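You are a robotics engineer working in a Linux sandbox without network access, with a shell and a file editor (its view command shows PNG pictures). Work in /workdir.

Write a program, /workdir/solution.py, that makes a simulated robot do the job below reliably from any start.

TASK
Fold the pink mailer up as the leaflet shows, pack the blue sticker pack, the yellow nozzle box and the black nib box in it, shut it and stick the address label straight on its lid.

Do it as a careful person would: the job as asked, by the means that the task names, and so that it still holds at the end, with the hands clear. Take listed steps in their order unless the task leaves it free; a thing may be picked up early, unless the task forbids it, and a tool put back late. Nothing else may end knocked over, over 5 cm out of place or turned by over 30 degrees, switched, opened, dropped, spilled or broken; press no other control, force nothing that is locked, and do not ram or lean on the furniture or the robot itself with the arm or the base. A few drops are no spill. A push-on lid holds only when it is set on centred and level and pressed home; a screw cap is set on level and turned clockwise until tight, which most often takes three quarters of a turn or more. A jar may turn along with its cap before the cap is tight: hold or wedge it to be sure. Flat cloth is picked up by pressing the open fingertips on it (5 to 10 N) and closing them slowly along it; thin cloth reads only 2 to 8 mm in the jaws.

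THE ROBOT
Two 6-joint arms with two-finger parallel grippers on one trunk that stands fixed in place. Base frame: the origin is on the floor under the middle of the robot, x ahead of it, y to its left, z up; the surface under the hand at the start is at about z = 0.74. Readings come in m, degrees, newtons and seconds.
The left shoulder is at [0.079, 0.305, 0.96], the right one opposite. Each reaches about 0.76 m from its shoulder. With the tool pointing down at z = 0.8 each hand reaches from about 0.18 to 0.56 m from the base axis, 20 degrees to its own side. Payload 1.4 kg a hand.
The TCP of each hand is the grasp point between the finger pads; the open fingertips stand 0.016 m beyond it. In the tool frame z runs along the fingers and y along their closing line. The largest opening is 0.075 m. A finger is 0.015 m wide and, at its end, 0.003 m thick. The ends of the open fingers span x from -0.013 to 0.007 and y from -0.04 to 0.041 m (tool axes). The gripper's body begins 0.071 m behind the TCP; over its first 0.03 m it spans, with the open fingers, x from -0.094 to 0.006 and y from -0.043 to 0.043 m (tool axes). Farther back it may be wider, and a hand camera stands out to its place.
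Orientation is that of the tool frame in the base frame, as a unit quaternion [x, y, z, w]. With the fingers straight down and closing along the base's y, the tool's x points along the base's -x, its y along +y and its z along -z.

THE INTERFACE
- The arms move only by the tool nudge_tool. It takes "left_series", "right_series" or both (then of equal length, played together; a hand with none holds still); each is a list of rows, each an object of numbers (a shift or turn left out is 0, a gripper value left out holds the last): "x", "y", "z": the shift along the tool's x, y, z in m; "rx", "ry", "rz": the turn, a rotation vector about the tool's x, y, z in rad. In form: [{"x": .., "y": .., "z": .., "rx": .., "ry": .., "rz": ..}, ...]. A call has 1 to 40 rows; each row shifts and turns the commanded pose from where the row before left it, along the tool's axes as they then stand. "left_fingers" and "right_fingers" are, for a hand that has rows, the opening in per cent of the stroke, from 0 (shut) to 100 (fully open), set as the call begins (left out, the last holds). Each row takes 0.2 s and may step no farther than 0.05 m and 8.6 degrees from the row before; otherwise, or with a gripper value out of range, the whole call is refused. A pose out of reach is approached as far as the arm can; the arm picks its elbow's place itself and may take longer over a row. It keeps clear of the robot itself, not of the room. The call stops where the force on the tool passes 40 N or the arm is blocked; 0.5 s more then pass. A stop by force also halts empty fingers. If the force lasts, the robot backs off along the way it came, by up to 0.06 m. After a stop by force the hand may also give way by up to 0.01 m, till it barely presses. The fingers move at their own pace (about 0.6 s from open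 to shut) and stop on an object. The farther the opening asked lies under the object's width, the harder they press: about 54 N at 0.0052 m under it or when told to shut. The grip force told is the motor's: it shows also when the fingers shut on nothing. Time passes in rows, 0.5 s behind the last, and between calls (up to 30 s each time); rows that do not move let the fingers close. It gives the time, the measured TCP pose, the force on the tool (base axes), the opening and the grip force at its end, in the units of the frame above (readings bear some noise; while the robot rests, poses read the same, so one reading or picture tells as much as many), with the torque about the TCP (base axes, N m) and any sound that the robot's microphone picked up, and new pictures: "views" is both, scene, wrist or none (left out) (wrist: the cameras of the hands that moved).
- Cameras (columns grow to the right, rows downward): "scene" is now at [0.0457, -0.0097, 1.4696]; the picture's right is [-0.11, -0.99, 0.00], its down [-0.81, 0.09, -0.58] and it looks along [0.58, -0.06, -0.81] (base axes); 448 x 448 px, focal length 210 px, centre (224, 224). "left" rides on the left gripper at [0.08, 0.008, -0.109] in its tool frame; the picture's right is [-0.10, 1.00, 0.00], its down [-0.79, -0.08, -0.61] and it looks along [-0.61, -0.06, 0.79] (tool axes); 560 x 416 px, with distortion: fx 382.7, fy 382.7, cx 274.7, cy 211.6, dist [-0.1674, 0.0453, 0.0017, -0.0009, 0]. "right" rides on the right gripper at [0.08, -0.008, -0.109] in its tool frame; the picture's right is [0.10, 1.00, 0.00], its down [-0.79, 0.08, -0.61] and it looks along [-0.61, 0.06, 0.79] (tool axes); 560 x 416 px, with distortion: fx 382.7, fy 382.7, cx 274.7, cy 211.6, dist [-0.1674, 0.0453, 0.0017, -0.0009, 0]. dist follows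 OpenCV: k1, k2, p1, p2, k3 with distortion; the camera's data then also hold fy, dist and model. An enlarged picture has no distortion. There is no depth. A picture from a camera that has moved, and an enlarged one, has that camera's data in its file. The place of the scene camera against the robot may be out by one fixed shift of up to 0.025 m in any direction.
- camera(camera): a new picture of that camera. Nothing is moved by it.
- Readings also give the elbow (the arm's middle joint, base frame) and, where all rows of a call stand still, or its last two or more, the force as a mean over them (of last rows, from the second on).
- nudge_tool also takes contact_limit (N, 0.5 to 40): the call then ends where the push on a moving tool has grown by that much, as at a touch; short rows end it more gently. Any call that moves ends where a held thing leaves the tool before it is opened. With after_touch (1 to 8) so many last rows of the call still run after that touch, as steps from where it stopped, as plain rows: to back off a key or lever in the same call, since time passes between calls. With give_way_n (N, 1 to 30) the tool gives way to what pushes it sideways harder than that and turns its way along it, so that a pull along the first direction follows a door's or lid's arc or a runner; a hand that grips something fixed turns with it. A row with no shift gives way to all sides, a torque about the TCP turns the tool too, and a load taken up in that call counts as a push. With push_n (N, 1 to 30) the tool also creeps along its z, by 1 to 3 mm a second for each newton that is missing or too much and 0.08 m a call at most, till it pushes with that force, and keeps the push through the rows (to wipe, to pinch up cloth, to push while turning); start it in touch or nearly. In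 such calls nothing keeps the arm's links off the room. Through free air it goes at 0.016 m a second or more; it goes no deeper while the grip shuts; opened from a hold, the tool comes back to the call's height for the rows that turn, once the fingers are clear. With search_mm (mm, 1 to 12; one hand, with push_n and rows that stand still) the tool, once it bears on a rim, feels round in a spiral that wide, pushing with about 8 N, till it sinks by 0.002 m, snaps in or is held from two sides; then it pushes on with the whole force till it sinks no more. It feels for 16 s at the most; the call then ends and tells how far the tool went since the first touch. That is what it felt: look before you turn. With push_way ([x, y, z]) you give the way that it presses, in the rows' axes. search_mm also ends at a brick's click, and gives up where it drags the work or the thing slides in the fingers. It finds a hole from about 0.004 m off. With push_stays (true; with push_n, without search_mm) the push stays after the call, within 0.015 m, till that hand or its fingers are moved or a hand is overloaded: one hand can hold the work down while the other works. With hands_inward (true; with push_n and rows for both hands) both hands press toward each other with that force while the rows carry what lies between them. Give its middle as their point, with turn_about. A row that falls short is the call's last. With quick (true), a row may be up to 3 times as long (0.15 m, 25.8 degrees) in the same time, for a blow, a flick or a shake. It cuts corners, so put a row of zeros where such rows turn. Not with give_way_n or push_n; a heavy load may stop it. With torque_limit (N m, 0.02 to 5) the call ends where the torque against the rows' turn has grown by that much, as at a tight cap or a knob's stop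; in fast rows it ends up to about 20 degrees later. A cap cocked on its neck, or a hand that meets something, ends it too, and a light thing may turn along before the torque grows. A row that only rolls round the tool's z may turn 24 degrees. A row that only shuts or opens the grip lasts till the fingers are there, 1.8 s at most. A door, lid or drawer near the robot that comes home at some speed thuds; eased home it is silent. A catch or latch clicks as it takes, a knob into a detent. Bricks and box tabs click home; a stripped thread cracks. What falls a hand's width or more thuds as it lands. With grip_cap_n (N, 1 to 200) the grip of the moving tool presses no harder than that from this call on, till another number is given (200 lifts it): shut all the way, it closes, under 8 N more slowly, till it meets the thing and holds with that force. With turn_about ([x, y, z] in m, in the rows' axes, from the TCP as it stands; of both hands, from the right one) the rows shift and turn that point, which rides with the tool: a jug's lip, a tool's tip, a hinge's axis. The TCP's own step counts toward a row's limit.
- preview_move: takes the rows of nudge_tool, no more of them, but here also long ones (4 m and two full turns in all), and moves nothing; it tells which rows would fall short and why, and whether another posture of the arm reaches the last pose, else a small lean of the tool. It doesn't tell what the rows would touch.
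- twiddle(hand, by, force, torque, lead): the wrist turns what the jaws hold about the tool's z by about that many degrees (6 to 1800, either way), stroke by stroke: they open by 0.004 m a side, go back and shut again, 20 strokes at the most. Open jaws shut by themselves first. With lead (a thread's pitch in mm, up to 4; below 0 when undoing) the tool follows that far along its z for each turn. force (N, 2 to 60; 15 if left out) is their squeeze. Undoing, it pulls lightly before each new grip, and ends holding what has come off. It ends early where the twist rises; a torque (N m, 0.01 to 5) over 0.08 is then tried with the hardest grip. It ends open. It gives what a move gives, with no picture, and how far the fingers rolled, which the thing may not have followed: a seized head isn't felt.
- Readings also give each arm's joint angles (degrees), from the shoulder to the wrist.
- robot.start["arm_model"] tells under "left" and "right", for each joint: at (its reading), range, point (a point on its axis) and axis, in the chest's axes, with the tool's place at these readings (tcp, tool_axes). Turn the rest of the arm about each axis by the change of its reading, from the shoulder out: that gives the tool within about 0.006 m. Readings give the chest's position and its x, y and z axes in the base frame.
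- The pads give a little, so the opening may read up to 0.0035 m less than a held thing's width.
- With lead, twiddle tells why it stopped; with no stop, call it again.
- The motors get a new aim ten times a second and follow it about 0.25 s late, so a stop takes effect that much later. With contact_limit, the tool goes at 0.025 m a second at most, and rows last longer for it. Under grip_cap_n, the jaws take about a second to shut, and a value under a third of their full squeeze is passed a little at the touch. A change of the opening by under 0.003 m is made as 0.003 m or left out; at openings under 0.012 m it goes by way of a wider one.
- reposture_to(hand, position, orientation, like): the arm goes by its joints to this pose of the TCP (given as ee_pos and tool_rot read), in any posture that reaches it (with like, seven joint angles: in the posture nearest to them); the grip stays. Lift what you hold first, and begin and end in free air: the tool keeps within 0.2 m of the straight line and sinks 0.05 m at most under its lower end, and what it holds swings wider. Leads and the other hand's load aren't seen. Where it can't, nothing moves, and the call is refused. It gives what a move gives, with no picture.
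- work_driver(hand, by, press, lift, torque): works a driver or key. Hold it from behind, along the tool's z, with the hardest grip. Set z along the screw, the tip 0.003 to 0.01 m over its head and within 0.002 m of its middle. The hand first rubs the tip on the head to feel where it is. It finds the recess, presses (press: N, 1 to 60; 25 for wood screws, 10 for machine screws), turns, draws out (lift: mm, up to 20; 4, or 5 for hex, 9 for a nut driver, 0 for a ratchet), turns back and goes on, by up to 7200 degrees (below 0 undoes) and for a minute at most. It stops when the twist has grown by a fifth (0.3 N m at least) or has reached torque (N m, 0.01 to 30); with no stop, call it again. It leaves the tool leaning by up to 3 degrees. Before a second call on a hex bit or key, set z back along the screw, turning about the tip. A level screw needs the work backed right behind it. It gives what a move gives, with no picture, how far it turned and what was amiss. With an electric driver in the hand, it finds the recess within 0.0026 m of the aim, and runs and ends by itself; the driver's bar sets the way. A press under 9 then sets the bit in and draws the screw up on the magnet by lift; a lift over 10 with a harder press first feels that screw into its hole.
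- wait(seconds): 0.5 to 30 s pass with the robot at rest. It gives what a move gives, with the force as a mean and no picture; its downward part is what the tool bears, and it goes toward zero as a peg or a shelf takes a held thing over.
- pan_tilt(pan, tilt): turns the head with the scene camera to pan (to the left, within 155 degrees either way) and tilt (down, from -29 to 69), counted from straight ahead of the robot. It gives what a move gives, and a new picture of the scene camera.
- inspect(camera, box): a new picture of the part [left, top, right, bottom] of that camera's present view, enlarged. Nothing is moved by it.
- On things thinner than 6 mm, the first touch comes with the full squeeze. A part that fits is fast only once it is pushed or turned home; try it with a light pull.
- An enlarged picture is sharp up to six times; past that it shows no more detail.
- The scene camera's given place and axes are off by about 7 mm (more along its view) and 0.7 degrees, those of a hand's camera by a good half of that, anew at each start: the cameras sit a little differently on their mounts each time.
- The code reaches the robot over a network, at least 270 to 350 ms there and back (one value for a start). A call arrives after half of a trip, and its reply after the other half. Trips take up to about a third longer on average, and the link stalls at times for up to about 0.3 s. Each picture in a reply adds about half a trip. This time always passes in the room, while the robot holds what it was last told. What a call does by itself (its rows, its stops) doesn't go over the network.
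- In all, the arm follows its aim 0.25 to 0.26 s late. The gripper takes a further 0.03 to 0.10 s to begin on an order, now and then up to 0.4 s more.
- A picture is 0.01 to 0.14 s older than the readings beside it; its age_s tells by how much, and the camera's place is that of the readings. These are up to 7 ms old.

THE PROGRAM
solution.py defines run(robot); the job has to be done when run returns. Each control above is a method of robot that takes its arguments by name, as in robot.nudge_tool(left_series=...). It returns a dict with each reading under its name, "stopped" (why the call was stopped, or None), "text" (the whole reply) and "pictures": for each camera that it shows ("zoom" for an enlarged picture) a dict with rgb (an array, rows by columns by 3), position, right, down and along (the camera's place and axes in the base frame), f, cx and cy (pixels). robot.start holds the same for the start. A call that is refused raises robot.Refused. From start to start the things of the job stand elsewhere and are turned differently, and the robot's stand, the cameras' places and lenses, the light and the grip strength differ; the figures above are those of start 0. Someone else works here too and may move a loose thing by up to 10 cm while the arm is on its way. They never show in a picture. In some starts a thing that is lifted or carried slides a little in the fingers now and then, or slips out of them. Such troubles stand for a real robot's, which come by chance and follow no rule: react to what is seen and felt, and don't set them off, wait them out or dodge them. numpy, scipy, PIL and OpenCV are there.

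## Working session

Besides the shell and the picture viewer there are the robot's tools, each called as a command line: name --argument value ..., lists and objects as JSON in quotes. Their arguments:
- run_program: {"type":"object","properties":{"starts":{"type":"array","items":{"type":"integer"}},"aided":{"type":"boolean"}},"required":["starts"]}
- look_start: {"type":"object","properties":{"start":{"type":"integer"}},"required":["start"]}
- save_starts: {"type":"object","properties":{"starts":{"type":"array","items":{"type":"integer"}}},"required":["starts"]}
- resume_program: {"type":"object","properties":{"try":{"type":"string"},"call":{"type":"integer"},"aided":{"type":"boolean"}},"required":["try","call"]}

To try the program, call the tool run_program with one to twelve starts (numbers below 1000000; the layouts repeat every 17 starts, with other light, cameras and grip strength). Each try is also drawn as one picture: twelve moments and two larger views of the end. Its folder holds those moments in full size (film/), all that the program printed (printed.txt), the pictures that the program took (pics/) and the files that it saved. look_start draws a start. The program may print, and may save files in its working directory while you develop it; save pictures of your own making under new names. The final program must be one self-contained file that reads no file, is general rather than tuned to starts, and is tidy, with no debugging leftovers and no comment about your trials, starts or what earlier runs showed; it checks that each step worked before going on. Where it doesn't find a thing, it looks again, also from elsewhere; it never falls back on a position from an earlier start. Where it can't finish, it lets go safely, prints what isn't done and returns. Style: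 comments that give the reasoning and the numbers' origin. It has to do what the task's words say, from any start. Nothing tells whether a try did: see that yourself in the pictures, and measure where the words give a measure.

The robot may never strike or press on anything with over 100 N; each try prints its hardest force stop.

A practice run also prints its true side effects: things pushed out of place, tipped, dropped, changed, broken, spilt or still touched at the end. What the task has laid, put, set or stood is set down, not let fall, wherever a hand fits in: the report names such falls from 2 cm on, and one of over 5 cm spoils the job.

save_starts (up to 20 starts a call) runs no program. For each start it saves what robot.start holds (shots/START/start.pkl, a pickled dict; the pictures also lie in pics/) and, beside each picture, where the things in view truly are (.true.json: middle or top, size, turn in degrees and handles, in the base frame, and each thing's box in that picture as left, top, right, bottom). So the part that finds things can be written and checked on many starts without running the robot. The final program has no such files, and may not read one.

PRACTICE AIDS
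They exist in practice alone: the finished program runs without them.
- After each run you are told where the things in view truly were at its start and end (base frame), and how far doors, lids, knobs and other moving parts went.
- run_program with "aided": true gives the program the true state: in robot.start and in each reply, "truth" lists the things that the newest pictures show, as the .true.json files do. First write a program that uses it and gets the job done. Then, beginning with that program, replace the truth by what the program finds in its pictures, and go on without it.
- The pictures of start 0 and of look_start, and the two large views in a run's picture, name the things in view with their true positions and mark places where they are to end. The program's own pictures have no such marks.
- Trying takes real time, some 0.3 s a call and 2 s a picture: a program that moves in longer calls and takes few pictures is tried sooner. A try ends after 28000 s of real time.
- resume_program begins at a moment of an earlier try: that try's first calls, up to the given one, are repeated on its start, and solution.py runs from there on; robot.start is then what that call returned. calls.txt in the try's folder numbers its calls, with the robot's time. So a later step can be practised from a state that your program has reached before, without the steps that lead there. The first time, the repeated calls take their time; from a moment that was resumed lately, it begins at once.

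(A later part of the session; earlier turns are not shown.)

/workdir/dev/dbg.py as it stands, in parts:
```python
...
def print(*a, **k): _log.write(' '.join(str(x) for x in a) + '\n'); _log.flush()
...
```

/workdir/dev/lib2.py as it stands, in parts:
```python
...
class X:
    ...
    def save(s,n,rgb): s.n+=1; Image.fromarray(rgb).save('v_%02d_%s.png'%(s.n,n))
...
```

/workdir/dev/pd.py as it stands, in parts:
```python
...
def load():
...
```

```bash
cd /workdir; cat src/g_pack.py src/h_lid.py src/i_label.py; cat dev/x1.py dev/x4.py
```

```text
# Length and width of each thing, and where it is to lie across the box, in the order of packing.
# They end 8 mm apart, which leaves room for a fingertip, and clear of where the lid's wings come down.
GOODS = {"blue sticker pack": (85, 52, -52), "black nib box": (70, 40, 58), "yellow nozzle box": (75, 48, 6)}
GOODS_HEIGHT = 16.0


class Packing(Folding):
    """Putting the goods into the open mailer."""

    def grasp_for(self, thing, base, width):
        """A pose that takes a thing across its width, and its lean. The hand has to lean toward
        its camera by 22 degrees or more, or its body would meet the upright lid at the box."""
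        arm = self.rig.arm[RIGHT]
        for roll in (0, 5, -5, 10, -10):
            for lean in (24, 31, 38):
                for camera in (-thing.rot[:, 1], thing.rot[:, 1]):
                    height = base + 5 + abs(sin(roll)) * width / 2
                    pose = Pose(thing.origin + (4 + lean / 2) * camera + height * Z, turn(camera, roll) @ tool(camera, (camera, lean)))
                    if all(arm.solve(pose.moved(rise * Z), arm.home, 3)[1] < 1 for rise in (0, 50)):
                        return pose, lean
        return None, None

    def pack(self, name):
        length, width, u = GOODS[name]
        arm, gate = self.rig.arm[RIGHT], self.at((235, -35, 125), tool(-V, (-V, 24)))
        thing, base = self.find_thing(name)
        pose, lean = self.grasp_for(thing, base, width)
        if pose is None:
            raise Failed("out of reach")
        self.rig.move(RIGHT, [gate, pose.moved(100 * Z), pose.moved(50 * Z)], gap=min(OPEN, width + 22), hold=1, views="wrist")
        self.rig.move(RIGHT, pose, 12, hold=1)
        self.rig.grip(RIGHT, 0, hold=4, grip_cap_n=25)
        self.st('held', RIGHT) #dbg
        # The outer finger thickens upward: near a side wall the hand leans inward to clear the wall's top.
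        rot = tool(-V, (-V, lean), (-U, 10 * round(u / 55)))
        place = self.at((u, -lean / 2, CARD + 5 + abs(sin(10 * round(u / 55))) * width / 2), rot)
        self.rig.move(RIGHT, [pose.moved(30 * Z), pose.moved(110 * Z), gate, place.moved(100 * Z)], 35, hold=1, views="wrist")
        self.st('over', RIGHT) #dbg
        self.rig.move(RIGHT, [place.moved(15 * Z), place.moved(-1 * Z)], 12, hold=1)
        self.st('down', RIGHT) #dbg
        self.rig.grip(RIGHT, width + 6, hold=2)
        self.rig.move(RIGHT, [place.moved(25 * Z), place.moved(105 * Z)], 25)
        self.goods(name) #dbg


HINGE = vec(0, 64, 72.5)                # the lid's crease, once the back wall stands


def lid_point(opening, tuck=0.0, along=0.0):
    """The point `along` the tuck from its crease, with the lid `opening` degrees open and the tuck bent by `tuck`."""
    return HINGE + 125 * vec(0, -cos(opening), sin(opening)) + along * vec(0, -cos(opening - tuck), sin(opening - tuck))


class Shutting(Packing):
    """Steps 6 and 7 of the leaflet."""

    def beside_lid(self, side, place, back=0.0, point=TIP):
        """The hand reaches in from the side, under the tuck, with a finger before and behind the lid."""
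        rot = tool(side * U, (side * U, 58))
        return self.at(vec(*place) - back * rot[:, 2], rot, ZERO, point)

    def fold_wing(self, side):
        out, gap = side * U, 46
        rot, crease = tool(out, (out, 58)), vec(side * 92.5, 64, 150)
        point, hold = finger(rot, -V, gap), self.beside_lid(-side, (-side * 62, 64, 187))
        self.rig.go({side: [self.beside_lid(side, (side * 172, 82, 185), 0, point), self.beside_lid(side, (side * 125, 82, 150), 0, point)],
                     -side: [self.beside_lid(-side, (-side * 62, 64, 187), 60), hold]}, 25, {side: gap, -side: 50})
        self.rig.grip(-side, 0, grip_cap_n=60)
        self.st('lid held', side, -side) #dbg
        angles = range(-15, 166, 15)
        pushes = [np.clip(a / 10, 0, 4) * (-sin(a) * out - cos(a) * V) for a in angles]
        for part in (slice(0, 5), slice(5, 9), slice(9, 13)):
            self.rig.go({side: [self.at(crease + 36 * (cos(a) * out - sin(a) * V), rot, push, point) for a, push in zip(angles, pushes)][part],
                         -side: [hold.moved(force=self.box.rot @ (-0.7 * push - 8 * Z)) for push in pushes][part]}, 12)
            self.st('swept', side, -side) #dbg
        self.rig.go({side: self.at(crease - 36 * out - 2 * V, rot), -side: hold}, 5, {side: 0}, hold=8, grip_cap_n=20)
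        self.st('clamped', side, -side) #dbg
        self.rig.grip(side, 50)
        self.rig.move(side, self.beside_lid(side, (side * 62, 62, 215)), 15)
        self.rig.grip(-side, 50)
        self.hint({('wing', side): 95}) #dbg
        self.st('wing', side) #dbg

    def fold_tuck(self, side):
        """Bend the tuck in a pinch. Left resting at about 55 degrees, its springback will hold the lid shut."""
        self.rig.go({side: self.beside_lid(side, (side * 45, 64, 225)),
                     -side: [self.beside_lid(-side, (-side * 62, 64, 215), 110), self.at((-side * 230, -20, 200), tool(-V, (-side * U, 25)))]}, 25)
        self.rig.grip(side, 0, grip_cap_n=200)
        rot = tool(side * U, (side * U, 58))

        def bent(angle, force=8):
            # The push down the lid keeps the box from tipping or sliding.
            return self.at(side * 45 * U + lid_point(90, angle, 27.5), turn(U, angle) @ rot, -force * Z)
        self.rig.move(side, [bent(a) for a in range(0, 51, 10)])
        self.st('50', side) #dbg
        self.rig.move(side, [bent(a) for a in (60, 70, 78, 84)], hold=22)
        self.st('100', side) #dbg
        self.rig.move(side, [bent(a) for a in (74, 64, 54)] + [bent(48, 0)])
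        self.hint({'tuck': 48}) #dbg
        self.rig.grip(side, 30)
        aim = self.rig.arm[side].aim
        self.rig.move(side, aim.moved(-75 * aim.rot[:, 2]), 20)
        self.st('tuck', side) #dbg

    def tuck_in(self, side, opening, tuck):
        """One fingertip on the tuck swings the lid down and bends the tuck in past the front wall,
        while the other hand stands behind the box. The second finger then pushes the lid home."""
        out, gap = side * U, 62
        back, stop = tool(-out, (-out, 48), (V, 22)), vec(0, 68, 55)

        def pose(place, lean, force=ZERO, way=-V, gap=gap):
            rot = tool(out, (out, 32), (-V, lean))
            return self.at(place + lag, rot, force, finger(rot, way, gap))

        def on_tuck(angle, bend, lean, force=0.0, above=0.0):
            normal = vec(0, sin(angle - bend), cos(angle - bend))
            return pose(lid_point(angle, bend, 53) + (5 + above) * normal, lean, -force * normal)

        def miss():
            return self.box.local(self.rig.arm[side].aim.place) - lag - self.felt(side)
        lag, aside = ZERO, self.at((-side * 165, 70, 130), tool(-out, (-out, 45)))
        self.rig.go({side: self.way_to(side, on_tuck(opening, tuck, 14, 0, 14), 262), -side: [aside] * 3}, gaps={side: gap, -side: 0}, hold=1)
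        lag = 0.8 * miss()
        self.st('over', side) #dbg
        self.hint({'lid': 85}) #dbg
        self.rig.move(side, [on_tuck(*state) for state in ((opening, tuck, 14), (80, 50, 14, 0.5), (68, 54, 16, 1), (55, 58, 22, 1.5),
                                                           (44, 61, 24, 2), (38, 64, 24, 2))], 10, hold=1)
        self.st('lowered', side) #dbg
        self.hint({'lid': 54, 'tuck': 64}) #dbg
        self.rig.move(-side, [self.at(stop + 18 * V + 25 * Z - 25 * out, back), self.at(stop + 8 * V, back), self.at(stop + V, back)], 25, hold=1)
        self.st('ready', side, -side) #dbg
        self.hint({'lid': 75, 'tuck': 110}) #dbg
        for way in ([(-76, 123, 24, 3.5), (-67, 118, 22, 4.5), (-59, 112, 18, 5)], [(-51, 103, 13, 5)], [(-51, 99, 13, 5)], [(-51, 84, 16, 5)]):
            self.rig.go({side: [pose(vec(0, v, z), lean, vec(0, force, -2)) for v, z, lean, force in way],
                         -side: [self.at(stop, back, (1.5 - force) * V) for *_, force in way]}, 6, hold=1)
            slid = (self.felt(-side) - stop) * (U + V)
            self.st((way[-1], miss() + slid), side, -side) #dbg
            lag = lag + (miss() + slid) * vec(0.7, 1.1, 0.8)
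        self.shot('steered') #dbg
        self.hint({'lid': 90, 'tuck': 90}) #dbg
        self.box, lag = Frame(*self.box.world(slid)[:2], self.box.yaw), ZERO

        def on_lid(angle, lean, force):
            return pose(HINGE + 66 * vec(0, -cos(angle), sin(angle)) + 4 * Z, lean, -force * Z, V, OPEN)
        self.rig.go({side: on_lid(20, 10, 5), -side: self.at(stop + 2 * V, back)}, 6, {side: OPEN}, hold=2)
        self.st('taken over', side, -side) #dbg
        self.rig.move(side, [on_lid(10, 6, 8), on_lid(0, 4, 12)], 5, hold=5)
        self.st('home', side, -side) #dbg
        self.rig.move(-side, [self.at(stop + 8 * V, back), self.at(stop + 18 * V + 25 * Z - 25 * out, back), aside, self.at((-side * 250, 0, 180), tool(-V, (-out, 25)))])
        self.rig.move(side, [on_lid(0, 4, 0), on_lid(10, 4, 0), on_lid(10, 4, 0).moved(110 * Z)], 15)
        self.st('released', side) #dbg
        self.rig.robot.wait(seconds=10) #dbg
        self.st('later', side) #dbg

    def press_lid(self, side):
        rot = tool(side * U, (side * U, 20), (-V, 10))

        def on_lid(opening, force):
            return self.at(HINGE + 105 * vec(0, -cos(opening), sin(opening)) + 3 * Z, rot, -force * Z)
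        self.hop({side: on_lid(42, 0)}, 165, {side: 0})
        self.rig.move(side, [on_lid(a, f) for a, f in ((30, 0), (22, 3), (14, 6), (7, 8), (0, 14))], 6, hold=25)
        self.st('pressed', side) #dbg
        self.rig.move(side, [on_lid(0, 0), on_lid(42, 0)], 15)
        self.st('shut', side) #dbg


LID_TOP = 74.0


class Labelling(Shutting):
    """Step 8 of the leaflet."""

    def label_grasp(self, label):
        """The hand's lean toward the robot and its skew against the label: the least that the wrist's roll allows."""
        arm = self.rig.arm[LEFT]
        for skew in range(0, 41, 2):
            for lean in (35, 29, 23, 18):
                pose = label.pose(vec(0, -33, 75), turn(Z, skew) @ tool(-U, (-V, lean)))
                # The wrist, 200 mm up the fingers, has to stay in front of the robot's mounting plate.
                if pose.at(-184 * Z)[0] > 175 and arm.solve(pose, arm.home, 3)[1] < 1:
                    return lean, skew
        raise Failed("the label is out of reach")

    def peel_label(self):
        """One finger lifts the label's free end from below, then the other closes on it."""
        label = self.find_label()
        lean, skew = self.label_grasp(label)
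        rot, wide = turn(Z, skew) @ tool(-U, (-V, lean)), min(OPEN, 23 / sin(lean))

        def at(v, z, gap):
            return label.pose(vec(0, v, z), rot, ZERO, finger(rot, -V, gap))
        self.hop({LEFT: at(-62, 100, wide)}, 150, {LEFT: wide})
        self.rig.move(LEFT, [at(-55, 62, wide), at(-36, 62, wide)], 6, hold=1)
        self.rig.move(LEFT, at(-32, 76, wide), 4, hold=1)
        for gap in np.linspace(wide, 0, 1 + int(wide / 13))[1:]:
            self.rig.move(LEFT, at(-32, 76, gap), gap=gap, hold=2, grip_cap_n=200)
        self.rig.move(LEFT, at(-20, 120, 0), 5)
        self.rig.move(LEFT, at(-10, 175, 0), 8)
        self.st('peeled', LEFT); self.goods('address label') #dbg
        return skew

    def stick_label(self, skew):
        """The label hangs straight from the fingers. Its far end lands first and the rest is rolled down behind it."""
        u = 21
        rot, upright = (turn(Z, skew / 5) @ tool(-U, (-V, lean)) for lean in (35, 4))
        self.hop({LEFT: self.at((u, 6, LID_TOP + 92), rot)}, 175)
        self.rig.move(LEFT, self.at((u, 6, LID_TOP + 59), rot), 6, hold=2)
        self.rig.move(LEFT, [self.at((u, v, LID_TOP + z), rot) for v, z in ((-7, 43), (-15, 31), (-20, 17), (-22, 10))], 5, hold=1)
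        self.st('laid', LEFT); self.goods('address label') #dbg
        self.rig.move(LEFT, self.at((u, -20, LID_TOP + 9), upright), hold=1)
        for gap in (14, 28, 42):
            self.rig.move(LEFT, self.at((u, -20, LID_TOP + 6), upright, ZERO, finger(upright, V, gap)), gap=gap, hold=1)
        self.st('open', LEFT); self.goods('address label') #dbg
        rot = tool(-V, (-V, 10))
        self.hop({LEFT: self.at((18, 40, LID_TOP + 12), rot)}, LID_TOP + 50, {LEFT: 30})
        self.rig.move(LEFT, [self.at((18, v, LID_TOP + z), rot, -force * Z)
                             for v in range(40, -37, -15) for z, force in ((10, 0), (0, 8), (0, 8), (10, 0))], 8)
        self.rig.move(LEFT, self.rig.arm[LEFT].aim.moved(80 * Z))
        self.st('stuck', LEFT); self.goods('address label') #dbg
TARGET={0:(360,-20),5:(405,-90),7:(390,-110),9:(405,-90),10:(375,0),12:(365,20),14:(395,0),11:(375,50),3:(360,-50),16:(360,-120)}
class Job(Labelling,Dbg):
    def find_label(s):
        if MOCK:
            import things; c,y=things.place(START%17,'address label'); return Frame(c[0],c[1],y+90)
        s.spy.camera(camera='scene'); t=thing(s.spy.last,'address label'); return Frame(*GAUGE[0].world(vec(*t['centre'])*1000)[:2],t['yaw']+GAUGE[0].yaw)
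    def find_thing(s,name):
        if MOCK:
            import things; c,y=things.place(START%17,name); return Frame(c[0],c[1],y+90),8
        s.spy.camera(camera='scene'); sys.path.insert(0,'/workdir/dev'); import things; t=thing(s.spy.last,name) or things.T[START%17][name]; c=GAUGE[0].world(vec(*t['centre'])*1000-TABLE)
        return Frame(c[0],c[1],t['yaw']+GAUGE[0].yaw+90),c[2]-8
    def goods(s,*names):
        if MOCK: return
        s.spy.camera(camera='scene')
        for n in names:
            t=thing(s.spy.last,n)
            if t: print('   ',n,s.box.local(GAUGE[0].world(vec(*t['centre'])*1000-TABLE)),round(wrap(t['yaw']+GAUGE[0].yaw-s.box.yaw,180),1),t['tilt'])
    def __init__(s,robot):
        spy=Spy(robot); s.setup(spy); s.rig=Rig(spy); s.hint({})
    def near(s): return RIGHT if s.box.origin[1]<(0 if not hasattr(s,'touched') or abs(s.box.origin[0]-410)>25 else 40) else LEFT
    def steps(s):
        push,tilt=[(13,10),(17,10),(14,3),(14,20)][VAR%4]
        def cal():
            s.box=Frame(*MOCK_BOX,0) if MOCK else None
            s.park() if MOCK else s.find_mailer()
            s.calibrate_arms(); s.set_gauge()
        def sides():
            s.raise_side(LEFT); s.relocate(); s.raise_side(RIGHT)
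        def goods():
            if SKIP_GOODS: return
            s.park(); s.shot('open')
            for n in GOODS: s.pack(n)
            s.park(); s.goods(*GOODS)
        def wings():
            s.rig.go({d:s.beside_lid(d,(d*170,30,230)) for d in NAME}); s.fold_wing(s.near()); s.relocate(); s.fold_wing(-s.near())
        def tuck_in():
            s.tuck_in(s.near(),90-s.prev.get('lid',0),s.prev.get('tuck',s.prev.get('lid tuck',48)))
        def label():
            s.park(); s.shot('closed'); s.relocate(); s.stick_label(s.peel_label()); s.park()
        return [('cal',cal),('drag',s.square_blank),('front',lambda:s.fold_front(s.near())),('fearL',lambda:s.fold_front_ear(LEFT)),('fearR',lambda:s.fold_front_ear(RIGHT)),
            ('bearL',lambda:s.crease_back_ear(LEFT)),('bearR',lambda:s.crease_back_ear(RIGHT)),
            ('sides',sides),('back',lambda:s.raise_back(s.near())),('roll',lambda:s.roll_sides(s.near())),('goods',goods),
            ('wings',wings),('tuck',lambda:s.fold_tuck(-s.near())),('in',tuck_in),('label',label)][:STOP]
STOP=14; SKIP_GOODS=True
def run(robot):
    j=Job(robot); done=j.restore(); j.reaim=done=='back' and j.spy.n==127
    try:
        for name,f in j.steps():
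            if done:
                if name==done: done=None
                continue
            if MOCK: print(name)
            f(); j.relocate()
            if name not in('cal','drag'): j.snap(name,False)
            j.mark(name)
    except Failed as e: print('FAILED',e)
    j.shot('end'); j.spy.dump()
class Job(Labelling,Dbg):
    def __init__(s,robot):
        spy=Spy(robot); s.setup(spy); s.rig=Rig(spy); s.hint({})
def run(robot):
    j=Job(robot); j.use_prior(); j.scene_error=np.zeros(6); j.box=Frame(400,0,0); j.spy.ang={}
    sys.path.insert(0,'/workdir/dev'); import things
    j.spy.pan_tilt(pan=0,tilt=57); j.spy.pics=[]
    j.park(); j.scene=j.scene_view()
    j.spy.tag='goods'; j.scene_view(vec([200,-230,20],[200,-640,20],[700,-230,20],[700,-680,20]))
    j.spy.tag='label'; j.scene_view(vec([280,150,75],[280,500,75],[620,150,75],[620,500,75]))
    c,y=things.place(START%17,'address label'); label=Frame(c[0],c[1],y+90)
    lean,skew=j.label_grasp(label); rot,wide=turn(Z,skew)@tool(-U,(-V,lean)),min(OPEN,23/sin(lean))
    for i,(name,(l,w,u)) in enumerate(GOODS.items()):
        try: c,y=things.place(START%17,name)
        except Exception: continue
        pose,_=j.grasp_for(Frame(c[0],c[1],y+90),8,w)
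        ways={RIGHT:[pose.moved(110*Z),pose.moved(60*Z)]}
        if i==0: ways={RIGHT:[j.at((235,-35,160),tool(-V,(-V,24)))]+ways[RIGHT],LEFT:j.way_to(LEFT,label.pose(vec(0,-50,125),rot,ZERO,finger(rot,-V,wide)),170)}
        j.spy.tag=name; j.rig.go(ways,gaps={RIGHT:min(OPEN,w+22),LEFT:wide},hold=1,views='wrist')
    j.spy.dump()
```

```bash
cd /workdir; cat dev/dbg.py dev/pd.py dev/p2.py dev/mock.py dev/things.py; cat mk.sh
```

```text
# ---------------- development only ----------------
import os, pickle, builtins, sys
from PIL import Image
np.set_printoptions(precision=1, suppress=True, linewidth=200)
MOCK = os.environ.get('MOCK')
START = int(MOCK) if MOCK else int(os.getcwd().split('start')[-1].split('_')[0])
VAR = START // 17
_log = sys.stdout if MOCK else open('log.txt', 'w')
def print(*a, **k): _log.write(' '.join(str(x) for x in a) + '\n'); _log.flush()
PRIOR = {LEFT: ([0, -.65, .65, -2.1, 1.7, -4.35], [-8, -7, -2.2]), RIGHT: ([.2, -1.1, .7, -2.05, 1.8, 0], [-8.3, 2.5, -3.7])}
SH = {'left ': 'L', 'right ': 'R', 'front ': 'f', 'back ': 'b', 'outer wall': 'o', 'inner wall': 'i', 'wall top': 't', 'lid wing': 'w', 'tuck flap': 'tuck', 'wall': 'W', 'ear': 'e'}
def thing(r, n):
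    for t in r.get('truth', []):
        if t['name'] == n: return t
GAUGE = [Frame(0, 0, 90)]
def truth_frame(r):
    t = thing(r, 'pink mailer')
    return Frame(*GAUGE[0].world(vec(*t['centre']) * 1000)[:2], t['yaw'] + GAUGE[0].yaw) if t else None
def plain(o):
    if isinstance(o, dict): return {k: plain(v) for k, v in o.items()}
    if isinstance(o, (list, tuple)): return type(o)(plain(v) for v in o)
    if type(o).__name__ in globals() and hasattr(o, '__dict__') and type(o).__module__ == __name__: return {'__cls': type(o).__name__, **plain(o.__dict__)}
    return o
def unplain(o):
    if isinstance(o, dict):
        d = {k: unplain(v) for k, v in o.items()}
        if '__cls' in d:
            x = object.__new__(globals()[d.pop('__cls')]); x.__dict__.update(d); return x
        return d
    if isinstance(o, (list, tuple)): return type(o)(unplain(v) for v in o)
    return o
class Spy:
    """wraps the robot: counts calls, logs odd replies, keeps pictures"""
    def __init__(s, robot): s.r = robot; s.start = robot.start; s.Refused = robot.Refused; s.n = s.nb = 0; s.pics = []; s.calls = []; s.last = robot.start; s.rig = None; s.ang = {}; s.tag = ''
    def __getattr__(s, name):
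        def f(**k):
            r = getattr(s.r, name)(**k); s.n += 1; s.last = {**s.last, **r}
            if not MOCK: s.calls.append(dict(n=s.n, name=name, k=k, r={a: b for a, b in r.items() if a not in ('pictures', 'arm_model')}))
            for l in r['text'].split('\n'):
                if l.strip() and not l.startswith(('left_', 'right_', 'chest', 'head', 't:', 'left joints', 'right joints')) and 'stops so far' not in l and name not in ('inspect', 'camera', 'preview_move', 'pan_tilt'): s.bad(l)
            for key, p in r.get('pictures', {}).items():
                if not MOCK:
                    s.pics.append(dict(n=s.n, key=key, pic=p, tag=s.tag, r={a: b for a, b in s.last.items() if a not in ('pictures', 'arm_model')}))
            return r
        return f
    def bad(s, l):
        s.nb += 1
        if s.nb < 16: print('  !!', s.n, l.replace('hand out of reach, approached as far as the arm can', 'short').replace('(the readings are from after the stop); the commanded pose is now the measured one', '')[:130])
        if s.nb == 30: raise Failed('too many odd replies')
    def dump(s):
        if not MOCK: pickle.dump((s.pics, s.start), open('keep.pkl', 'wb')); pickle.dump(s.calls, open('calls.pkl', 'wb'))
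class Dbg:
    def setup(s, spy):
        s.spy = spy; s.prev = {}; s.k = 0
    def use_prior(s):
        for side, a in s.rig.arm.items():
            a.offsets = np.radians(PRIOR[side][0]); a.shift = vec(*PRIOR[side][1]); a.rebase()
    def set_gauge(s):
        if MOCK: return
        f = truth_frame(s.spy.last); dy = s.box.yaw - f.yaw; s.gauge = GAUGE[0] = Frame(*(s.box.origin - turn(Z, dy) @ f.origin)[:2], 90 + dy)
        print('gauge', s.box.origin - f.origin, round(dy, 1), 'scene', s.scene_error[:3], np.degrees(s.scene_error[3:]))
    def relocate(s):
        f = truth_frame(s.spy.last)
        if f and not MOCK: s.box = f
    def st(s, tag, *sides):
        if MOCK: s.spy.r.report(tag); return
        a = {}
        for t in s.spy.last.get('truth', []):
            if 'now' in t:
                k = t['name'][12:]
                for x, y in SH.items(): k = k.replace(x, y)
                a[k] = t['now']
        o = ' '.join(f'{k}={v:.0f}' for k, v in sorted(a.items()) if abs(v - s.prev.get(k, 0)) > 1.4); s.prev.update({k: v for k, v in a.items() if abs(v - s.prev.get(k, 0)) > 1.4})
        f = truth_frame(s.spy.last); t = thing(s.spy.last, 'pink mailer')
        if f:
            d = s.box.local(f.origin); y = f.yaw - s.box.yaw
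            if np.linalg.norm(d) > 1.5 or abs(y) > 1 or t['tilt'] > 1: o += f" |{d[0]:.0f},{d[1]:.0f} y{y:.0f} t{t['tilt']}"
        hs = []
        for side in sides:
            arm = s.rig.arm[side]; p = s.box.local(arm.here(arm.aim.point).place); F = s.box.rot.T @ arm.force
            hs.append(f"{NAME[side][0]}({p[0]:.0f},{p[1]:.0f},{p[2]:.1f})F({F[0]:.0f},{F[1]:.0f},{F[2]:.0f})g{arm.gap:.0f}")
        print(f'[{s.spy.n}] {tag}'.replace('array','').replace(' ',''), *hs, o)
    def hint(s, angles):
        if MOCK: s.spy.r.angles.update(angles); s.spy.r.job = s
    def shot(s, tag, x=(0, 0, 40), half=230):
        if MOCK: return
        s.spy.tag = tag; s.scene_view(s.box.world([[-half, 0, 0], [half, 0, 0], [0, -140, 0], [0, 200, 200]])); r = s.spy.last
        s.k += 1; Image.fromarray(r['pictures']['zoom']['rgb']).save('v_%02d_%s.png' % (s.k, tag))
    def snap(s, tag, wrist=True):
        """pictures for the offline data set"""
        if MOCK: return
        s.spy.tag = tag; s.shot(tag)
        if wrist:
            for side in NAME: s.wshot(tag + NAME[side][0].upper(), side)
    def wshot(s, tag, side):
        if MOCK: return
        s.spy.tag = tag; r = s.spy.camera(camera=NAME[side])
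        s.k += 1; Image.fromarray(r['pictures'][NAME[side]]['rgb']).save('v_%02d_%s.png' % (s.k, tag))
    def mark(s, name):
        """store the state for resume_program"""
        if MOCK: pickle.dumps(unplain(plain(s.rig.arm)) and plain((s.box, s.rig.arm))); return
        d = {k: v for k, v in s.__dict__.items() if k not in ('rig', 'spy', 'robot', 'eyes', 'scene0')}
        e = {k: v for k, v in s.eyes.__dict__.items() if k not in ('rig', 'robot')} if hasattr(s, 'eyes') else {}
        os.makedirs('/workdir/state', exist_ok=True)
        pickle.dump(plain((d, s.rig.arm, e, s.spy.n, name)), open('/workdir/state/%d_%.1f.pkl' % (START, s.spy.last['t']), 'wb'))
        print(f'== {name}: call {s.spy.n} t={s.spy.last["t"]:.0f}'); s.spy.dump()
    def restore(s):
        t = s.spy.start['t']
        if MOCK or t < 1: return None
        c = [(abs(float(f.split('_')[1][:-4]) - t), -os.path.getmtime('/workdir/state/' + f), f) for f in os.listdir('/workdir/state') if f.startswith('%d_' % START)]
        d, arms, e, n, name = unplain(pickle.load(open('/workdir/state/' + min(c)[2], 'rb')))
        s.__dict__.update(d); s.rig.arm.update(arms); s.spy.n = n; s.rig.take(s.spy.start)
        GAUGE[0] = s.gauge
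        print('resumed after', name, min(c)[0]); return name
# perception data: stage pictures with truth
import sys,os,pickle,glob,time,numpy as np
sys.path.insert(0,'/workdir/dev'); sys.path.insert(0,'/workdir'); os.environ['MOCK']='9'
from solution import *
KEY={'front wall':'front','back wall':'back','lid':'lid','tuck flap':'tuck'}
for s,n in NAME.items():
    for a,b in (('outer wall','outer'),('inner wall','inner'),('wall top','top'),('lid wing','wing'),('front ear','front ear'),('back ear','back ear')): KEY[n+' '+a]=(b,s)
def tframe(r):
    t=thing(r,'pink mailer'); return Frame(*(vec(*t['centre'])*1000)[:2],t['yaw']+90) if t else None
def scene_error(pics):
    v=View(pics[0]['pic']); box=tframe(pics[0]['r']); blank=Mailer(box,{})
    start,place,rot=match_outline(blank,[v],50,3),v.place,v.rot
    v.shift_by(np.r_[box.origin-start.box.origin,ZERO],place)
    fit_mailer(blank,[v],(15,0.012),reach=(12,8,6,6),backed_too=False)
    return np.r_[v.place-place,unspin(v.rot@rot.T)]
def load():
    if os.path.exists('/tmp/pd.pkl'): return pickle.load(open('/tmp/pd.pkl','rb'))
    D=[]; err={}; last={}
    for run in '031_start14 031_start9 035_start0 035_start11 035_start14 035_start9 036_start0 036_start9 047_start9 048_start9 050_start9 051_start9 052_start9 053_start9'.split():
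        pics,st=pickle.load(open(f'/workdir/runs/{run}/keep.pkl','rb')); calls=pickle.load(open(f'/workdir/runs/{run}/calls.pkl','rb')); n=run[4:]
        if st['t']<1: err[n]=scene_error(pics); ang={}
        else: ang={k:90. for k in PANELS if PANELS[k][0] and k not in('lid','tuck',('wing',1),('wing',-1))}
        P={p['n']:p for p in pics if p['key']=='zoom'}
        for c in calls:
            for t in c['r'].get('truth',[]):
                if 'now' in t: ang[KEY[t['name'][12:]]]=t['now']
            if c['n'] in P and tframe(c['r']):
                f=tframe(c['r']); D.append(dict(run=run,tag=P[c['n']]['tag'],pic=P[c['n']]['pic'],err=err[n],box=(*f.origin[:2],f.yaw),ang=dict(ang),tilt=thing(c['r'],'pink mailer')['tilt']))
    pickle.dump(D,open('/tmp/pd.pkl','wb')); return D
def view(d):
    v=View(d['pic']); v.shift_by(d['err'],v.place); return v
def overlay(v,m,name,k=2):
    im=cv2.resize(np.ascontiguousarray(v.rgb.astype(np.uint8)),None,fx=k,fy=k,interpolation=cv2.INTER_CUBIC)
    e=m.edges(v)
    for p,b in zip(e[2],e[4]): cv2.circle(im,tuple(np.rint((p+.5)*k-.5).astype(int)),1,(0,0,255) if b else (0,255,255),-1)
    Image.fromarray(im).save(name)
exec(open('/workdir/dev/pd.py').read())
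D=load()
def agreement(m,view,key):
    mask=np.zeros(view.pink.shape,np.uint8)
    for corners in slabs(m.angles).values():
        cv2.fillConvexPoly(mask,cv2.convexHull(np.rint(8*view.project(m.box.world(corners))[0]).astype(np.int32)),1,shift=3)
    scale=view.lens[0][0]/np.linalg.norm(m.box.origin-view.place)
    area=((view.pink>PINK)*1.0-(view.pink<GREEN))[mask>0].sum()/scale**2
    own=[(m.placed[k],p,n) for k,p,n,c in EDGES if c is None and key in lineage(k)]
    points=np.array([rot@(p+CARD/2*Z)+shift for (rot,shift),p,_ in own])
    outward,along=(np.array([rot@f(n) for (rot,_),_,n in own]) for f in (lambda n:n,lambda n:cross(Z,n)))
    ray=view.place-points; dist=np.linalg.norm(ray,axis=1)
    seen=((ray*outward).sum(1)>0.3*dist)&(m.hits(view.place,points+2*outward)>dist-8)
    if not seen.any(): return area,0,0
    points,outward,along=points[seen],outward[seen],along[seen]
    line=points[:,None,None]+along[:,None,None]*np.arange(-5,5.1)[:,None]+cross(outward,along)[:,None,None]*np.arange(-2,2.1)[:,None,None]
    light=np.log(view.sample(view.light,view.project(line)[0]))
    # up and down again
    d=np.diff(light,axis=2); swing=np.minimum(d.clip(0).sum(2),(-d).clip(0).sum(2)).max(1)
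    return area,(np.minimum(swing/0.3,1)-0.25).sum(),0
TEST={'front':['front'],'fearL':[('front ear',-1),('front ear',1)],'bearL':[('back ear',-1),('back ear',1),('front ear',1),('front ear',-1),'front'],'bearR':[('back ear',1),('front ear',1)],'sides':[('outer',1),('outer',-1),('inner',1),('inner',-1),('back ear',1)],'back':['back','lid'],
 'open':[('wing',1),('wing',-1),'lid','tuck',('inner',1),('top',1)],'wings':[('wing',1),('wing',-1),'tuck'],'tuck':[('wing',1),('wing',-1),'tuck','lid'],'closed':['lid','tuck'],'press':['lid','tuck'],'in':['lid','tuck']}
for d in D:
    if d['tag'] not in TEST or d['tilt']>3: continue
    v=view(d); T=Frame(*d['box']); ang=d['ang']; o=[]
    for key in TEST[d['tag']]:
        c=np.arange(-20,141,4); s=np.array([agreement(Mailer(T,{**ang,key:a}),v,key) for a in c]); tot=s[:,0]/60+s[:,1]*2
        b=c[tot.argmax()]; far=abs(c-b)>22
        o.append(f"{str(key).replace(' ','').replace(chr(39),'')}:{ang.get(key,0):.0f}>{b}({tot.max()-tot[far].max():.0f})"+('!!' if abs(b-ang.get(key,0))>11 else ''))
    print(d['run'][:3]+d['run'][9:],d['tag'],*o)
# offline check of solution.py: reach, joint margins, hand-hand / hand-mailer / table distances
import sys,os,pickle,numpy as np
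sys.path.insert(0,'/workdir/dev'); sys.path.insert(0,'/workdir')
os.environ['MOCK']=sys.argv[1]
import solution as S, col
from scipy.spatial.transform import Rotation as Rot
class FK:
    def __init__(s,a): s.a=a
    def fk(s,q,full): p,R,P,A=s.a.chain(q); return (p+s.a.shift)/1000,R,(P+s.a.shift)/1000,A
TRUNK=[col.cyl((0,0,-700),(0,0,700),45),col.box((-50,140),(-420,420),(140,162))]
class Mock:
    class Refused(Exception): pass
    def __init__(s):
        s.start=pickle.load(open(f'/workdir/shots/{int(sys.argv[1])%17}/start.pkl','rb')); s.start['truth']=[]; s.angles={}; s.job=None; s.last=dict(s.start,pictures={},text=''); s.reset(); s.t=0; s.gap={-1:75,1:75}; s.buf=[]
    def reset(s): s.m={}
    def note(s,k,v,w):
        if v<s.m.get(k,(1e9,))[0]: s.m[k]=(v,w)
    def nudge_tool(s,**k):
        rig=s.job.rig; cur=dict(getattr(s,'q',{sd:a.seed for sd,a in rig.arm.items()})); n=0
        for sd,a in rig.arm.items():
            if a.name+'_fingers' in k: s.gap[sd]=k[a.name+'_fingers']*.75
            n=max(n,len(k.get(a.name+'_series',[])))
        s.t+=0.2*n+0.85; moving={b[0] for b in s.buf}
        sl={n:s.job.box.world(v) for n,v in S.slabs(s.angles).items()}
        for i,(sd,q,miss) in enumerate(s.buf):
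            cur[sd]=q; a=rig.arm[sd]; qq=q-a.offsets; mg=np.degrees(np.minimum(qq-a.low,a.high-qq)); s.note('joint',mg.min(),f'{a.name[0]}{mg.argmin()+1}'); s.note('-miss',-miss,a.name[0])
            if (i+1)%len(moving): continue
            P={d:col.arm_parts(FK(rig.arm[d]),cur[d],s.gap[d]) for d in cur}
            def near(k,A,B,lab):
                for x,u in A.items():
                    for y,v in B.items():
                        if (np.maximum(u.min(0)-v.max(0),v.min(0)-u.max(0))).max()<45: s.note(k,col.dist(u,v),f'{lab}{x}/{y}')
            near('arms',P[-1],P[1],'')
            for d in moving:
                big={x:v for x,v in P[d].items() if x[0]!='f' or x=='fore'}; h=S.NAME[d][0]+':'
                near('card',big,sl,h); near('plates',{x:v for x,v in P[d].items() if x in('f+b','f-b')},sl,h)
                near('trunk',{x:v for x,v in P[d].items() if x!='upper'},dict(enumerate(TRUNK)),h)
                for x,v in P[d].items():
                    if x not in('f+a','f-a'): s.note('table',v[:,2].min(),h+x)
        s.buf=[]; s.q=cur
        for sd,a in rig.arm.items():
            q=cur[sd]-a.offsets; p,R=a.chain(q)[:2]; s.last[a.name+'_ee_pos']=(p+S.TABLE)/1000; s.last[a.name+'_tool_rot']=Rot.from_matrix(R).as_quat()
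            s.last[a.name+'_joint angles']=np.insert(np.degrees(q),2,0); s.last[a.name+'_finger_gap']=max(s.gap[sd],2.5)/1000
        s.last['t']=s.t; return dict(s.last)
    def wait(s,seconds): s.t+=seconds; return dict(s.last)
    def report(s,tag):
        lim={'joint':5,'-miss':-.5,'arms':42,'card':10,'plates':1,'trunk':25,'table':8}
        o=[f'{k}={v:.0f}({w})' for k,(v,w) in s.m.items() if v<lim[k]]
        if o and o!=getattr(s,'o',0): print(' ',tag,*o)
        s.o=o
        s.reset()
M=Mock(); order=S.Arm.order
def spy(self,pose):
    r=order(self,pose); M.buf.append((-1 if self.name=='left' else 1,self.seed,self.miss)); return r
S.Arm.order=spy
if len(sys.argv)>2: S.MOCK_BOX=[float(x) for x in sys.argv[2].split(',')]
S.run(M); print('time',round(M.t))
import pickle,glob,json,numpy as np
# true start places of the things, from any start of each layout
T={}
for n in range(17):
    d={}
    for f in glob.glob(f'/workdir/shots/{n}/pics/*.true.json'):
        for t in json.load(open(f))['things']: d[t['name']]=t
    T[n]=d
def place(n,name):
    d=T[n]
    if name in d: return np.array(d[name]['centre'])*1000-[0,0,740],d[name]['yaw']
    if name=='address label':
        f=d['label feeder']; a=np.radians(f['yaw']-90); return np.array(f['centre'])*1000-[0,0,740-38]+38*np.array([np.cos(a),np.sin(a),0]),f['yaw']
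#!/bin/bash
cat "$@" > /workdir/solution.py
python3 -m py_compile /workdir/solution.py
```

```bash
cd /workdir; cat mont.py; cat > dev/g0.py <<'E'
import pickle,sys,numpy as np
from PIL import Image
for n in range(170,182):
    pics,st=pickle.load(open(f'runs/054_start{n}/keep.pkl','rb'))
    if n==170:
        for p in pics: print(p['n'],p['key'],p['tag'],p['pic']['rgb'].shape,round(p['pic']['f']),[t['name'] for t in p['r']['truth'] if 'now' not in t])
    for i,p in enumerate(pics): Image.fromarray(p['pic']['rgb']).save(f'/tmp/g_{n}_{i}.png')
E
python3 dev/g0.py; python3 mont.py /tmp/m.png 4 400 /tmp/g_1{70,71,72,73,74,75,76,77,78,79,80,81}_1.png; python3 mont.py /tmp/m2.png 4 400 /tmp/g_1{70,71,72,73,74,75,76,77,78,79,80,81}_2.png
```

```text
import sys
from PIL import Image, ImageDraw
# usage: mont.py out cols size files...
out,cols,size=sys.argv[1],int(sys.argv[2]),int(sys.argv[3]); fs=sys.argv[4:]
ims=[Image.open(f).convert('RGB') for f in fs]
ims=[i.resize((size,int(size*i.height/i.width)),Image.LANCZOS) for i in ims]
H=max(i.height for i in ims); rows=(len(ims)+cols-1)//cols
im=Image.new('RGB',(size*cols,H*rows))
for k,(i,f) in enumerate(zip(ims,fs)):
    d=ImageDraw.Draw(i); n=f.split('/')[-1][:-4]; d.rectangle([0,0,6*len(n)+4,12],fill=0); d.text((2,0),n,fill=(255,255,0))
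    im.paste(i,(size*(k%cols),H*(k//cols)))
im.save(out)
3 scene  (448, 448, 3) 180 ['pink mailer', 'blue sticker pack', 'pink mailer inside', 'yellow nozzle box', 'black nib box', 'address label', 'order goods board', 'label feeder']
4 zoom goods (448, 448, 3) 599 ['pink mailer', 'blue sticker pack', 'pink mailer inside', 'yellow nozzle box', 'black nib box', 'address label', 'order goods board', 'label feeder']
5 zoom label (448, 448, 3) 735 ['pink mailer', 'blue sticker pack', 'pink mailer inside', 'yellow nozzle box', 'black nib box', 'address label', 'order goods board', 'label feeder']
6 right blue sticker pack (416, 560, 3) 383 ['pink mailer', 'blue sticker pack', 'pink mailer inside', 'yellow nozzle box', 'black nib box', 'address label', 'order goods board', 'label feeder']
6 left blue sticker pack (416, 560, 3) 383 ['pink mailer', 'blue sticker pack', 'pink mailer inside', 'yellow nozzle box', 'black nib box', 'address label', 'order goods board', 'label feeder']
7 right black nib box (416, 560, 3) 383 ['pink mailer', 'blue sticker pack', 'pink mailer inside', 'yellow nozzle box', 'black nib box', 'address label', 'order goods board', 'label feeder']
8 right yellow nozzle box (416, 560, 3) 383 ['pink mailer', 'blue sticker pack', 'pink mailer inside', 'yellow nozzle box', 'black nib box', 'address label', 'order goods board', 'label feeder']
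```

View /tmp/m.png

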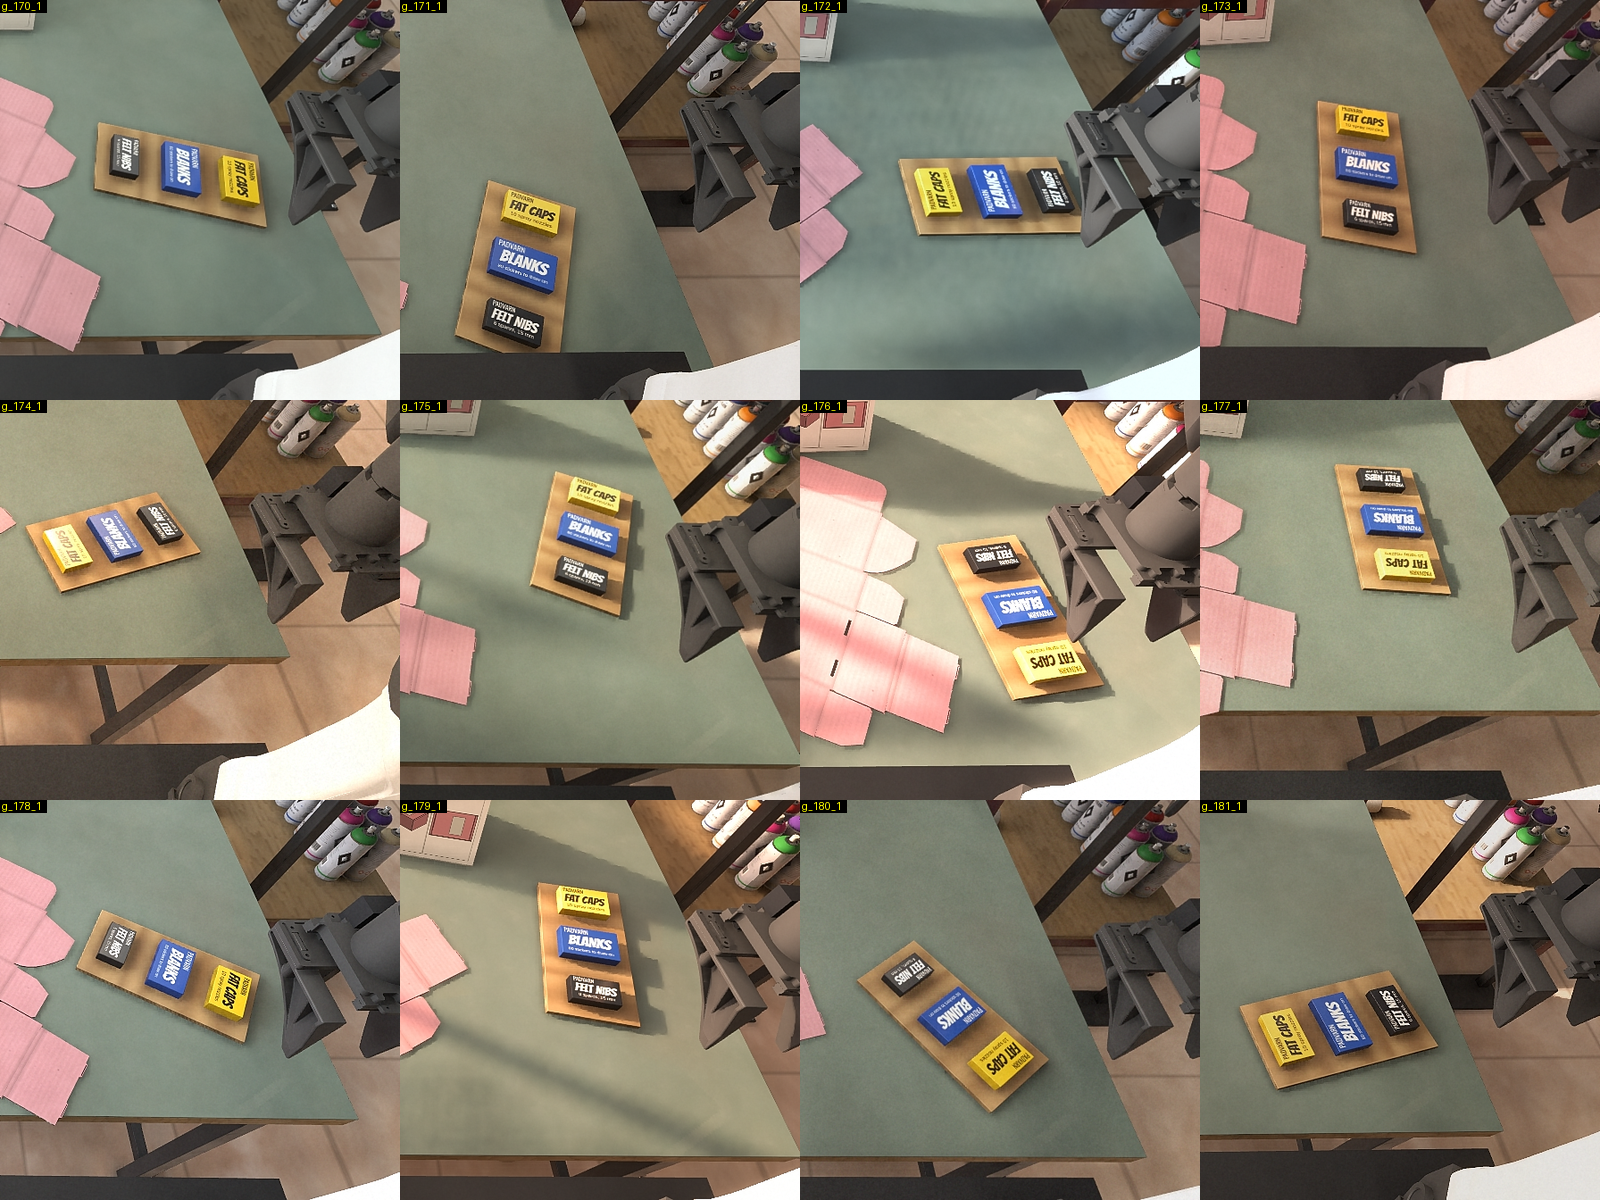

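View /tmp/m2.png

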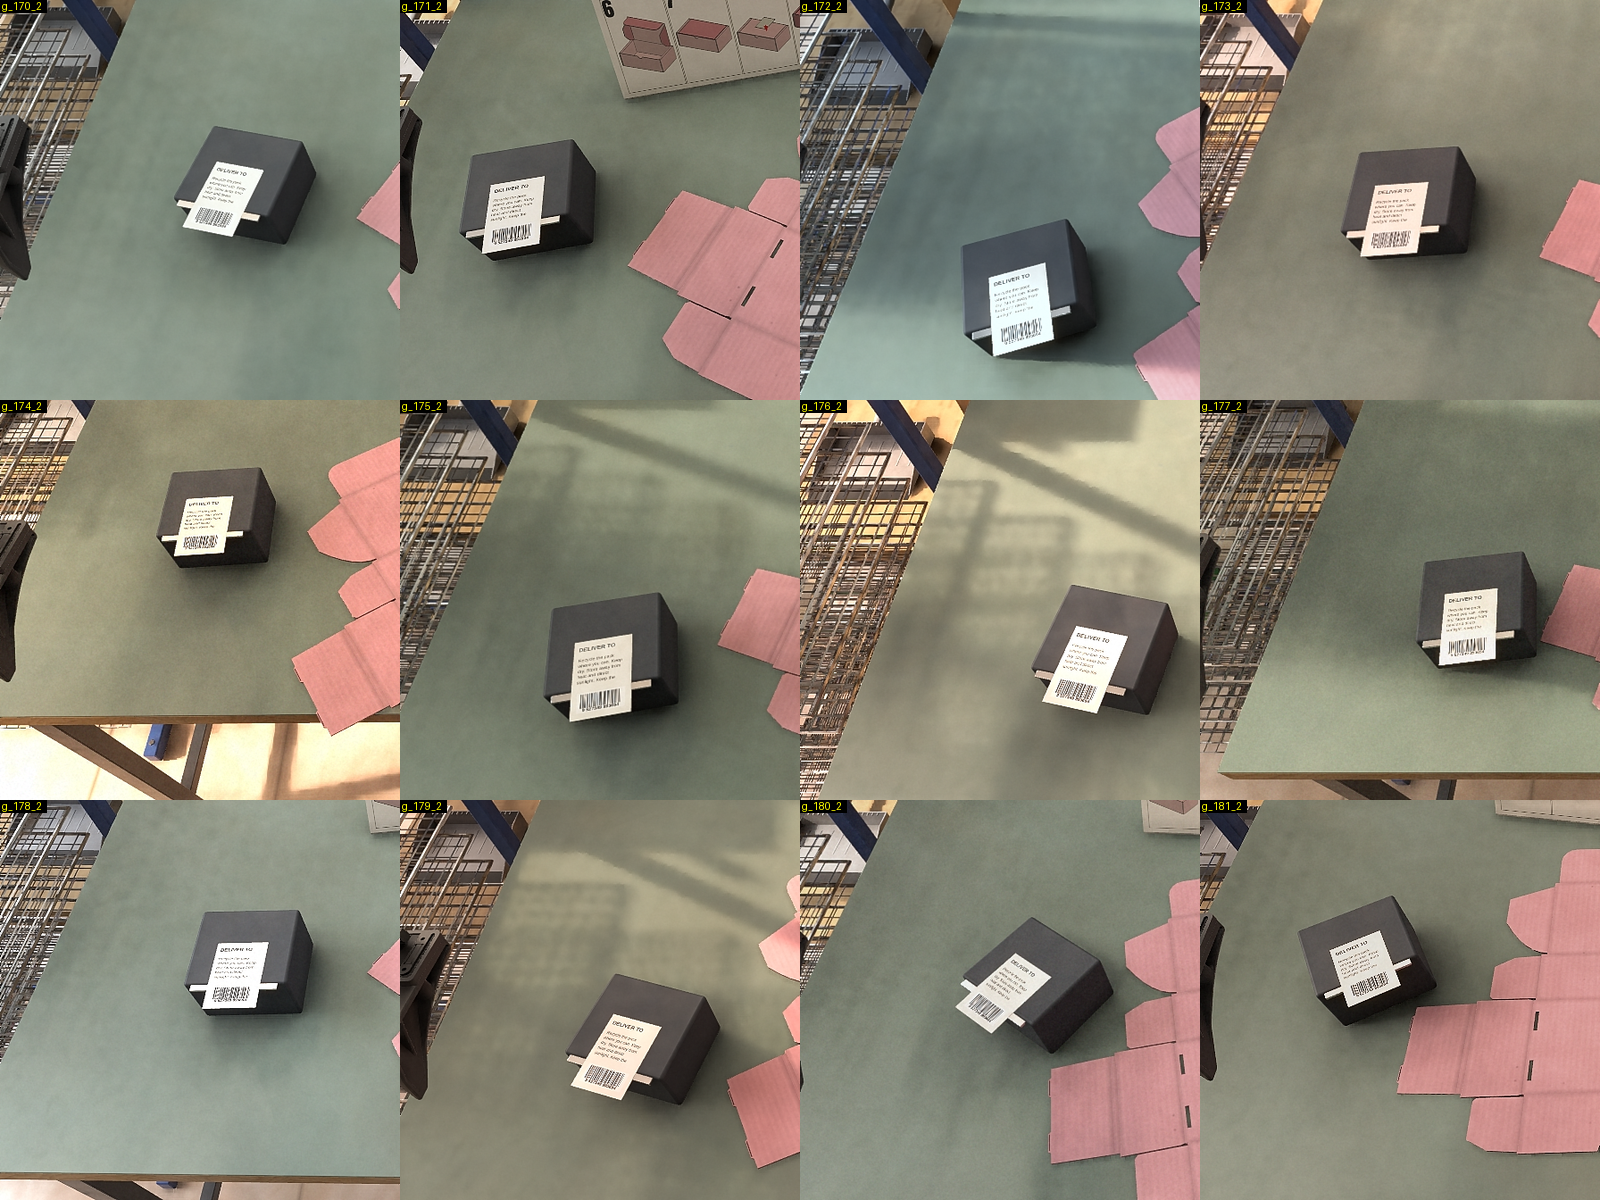

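```bash
cd /workdir; python3 mont.py /tmp/m.png 4 400 /tmp/g_170_{3,5,6,4}.png /tmp/g_172_{3,5,6,4}.png /tmp/g_174_{3,5,6,4}.png /tmp/g_176_{3,5,6,4}.png /tmp/g_180_{3,5,6,4}.png; python3 mont.py /tmp/m2.png 3 448 /tmp/g_1{70,72,73,74,76,79}_0.png
```

```text
(no output)
```

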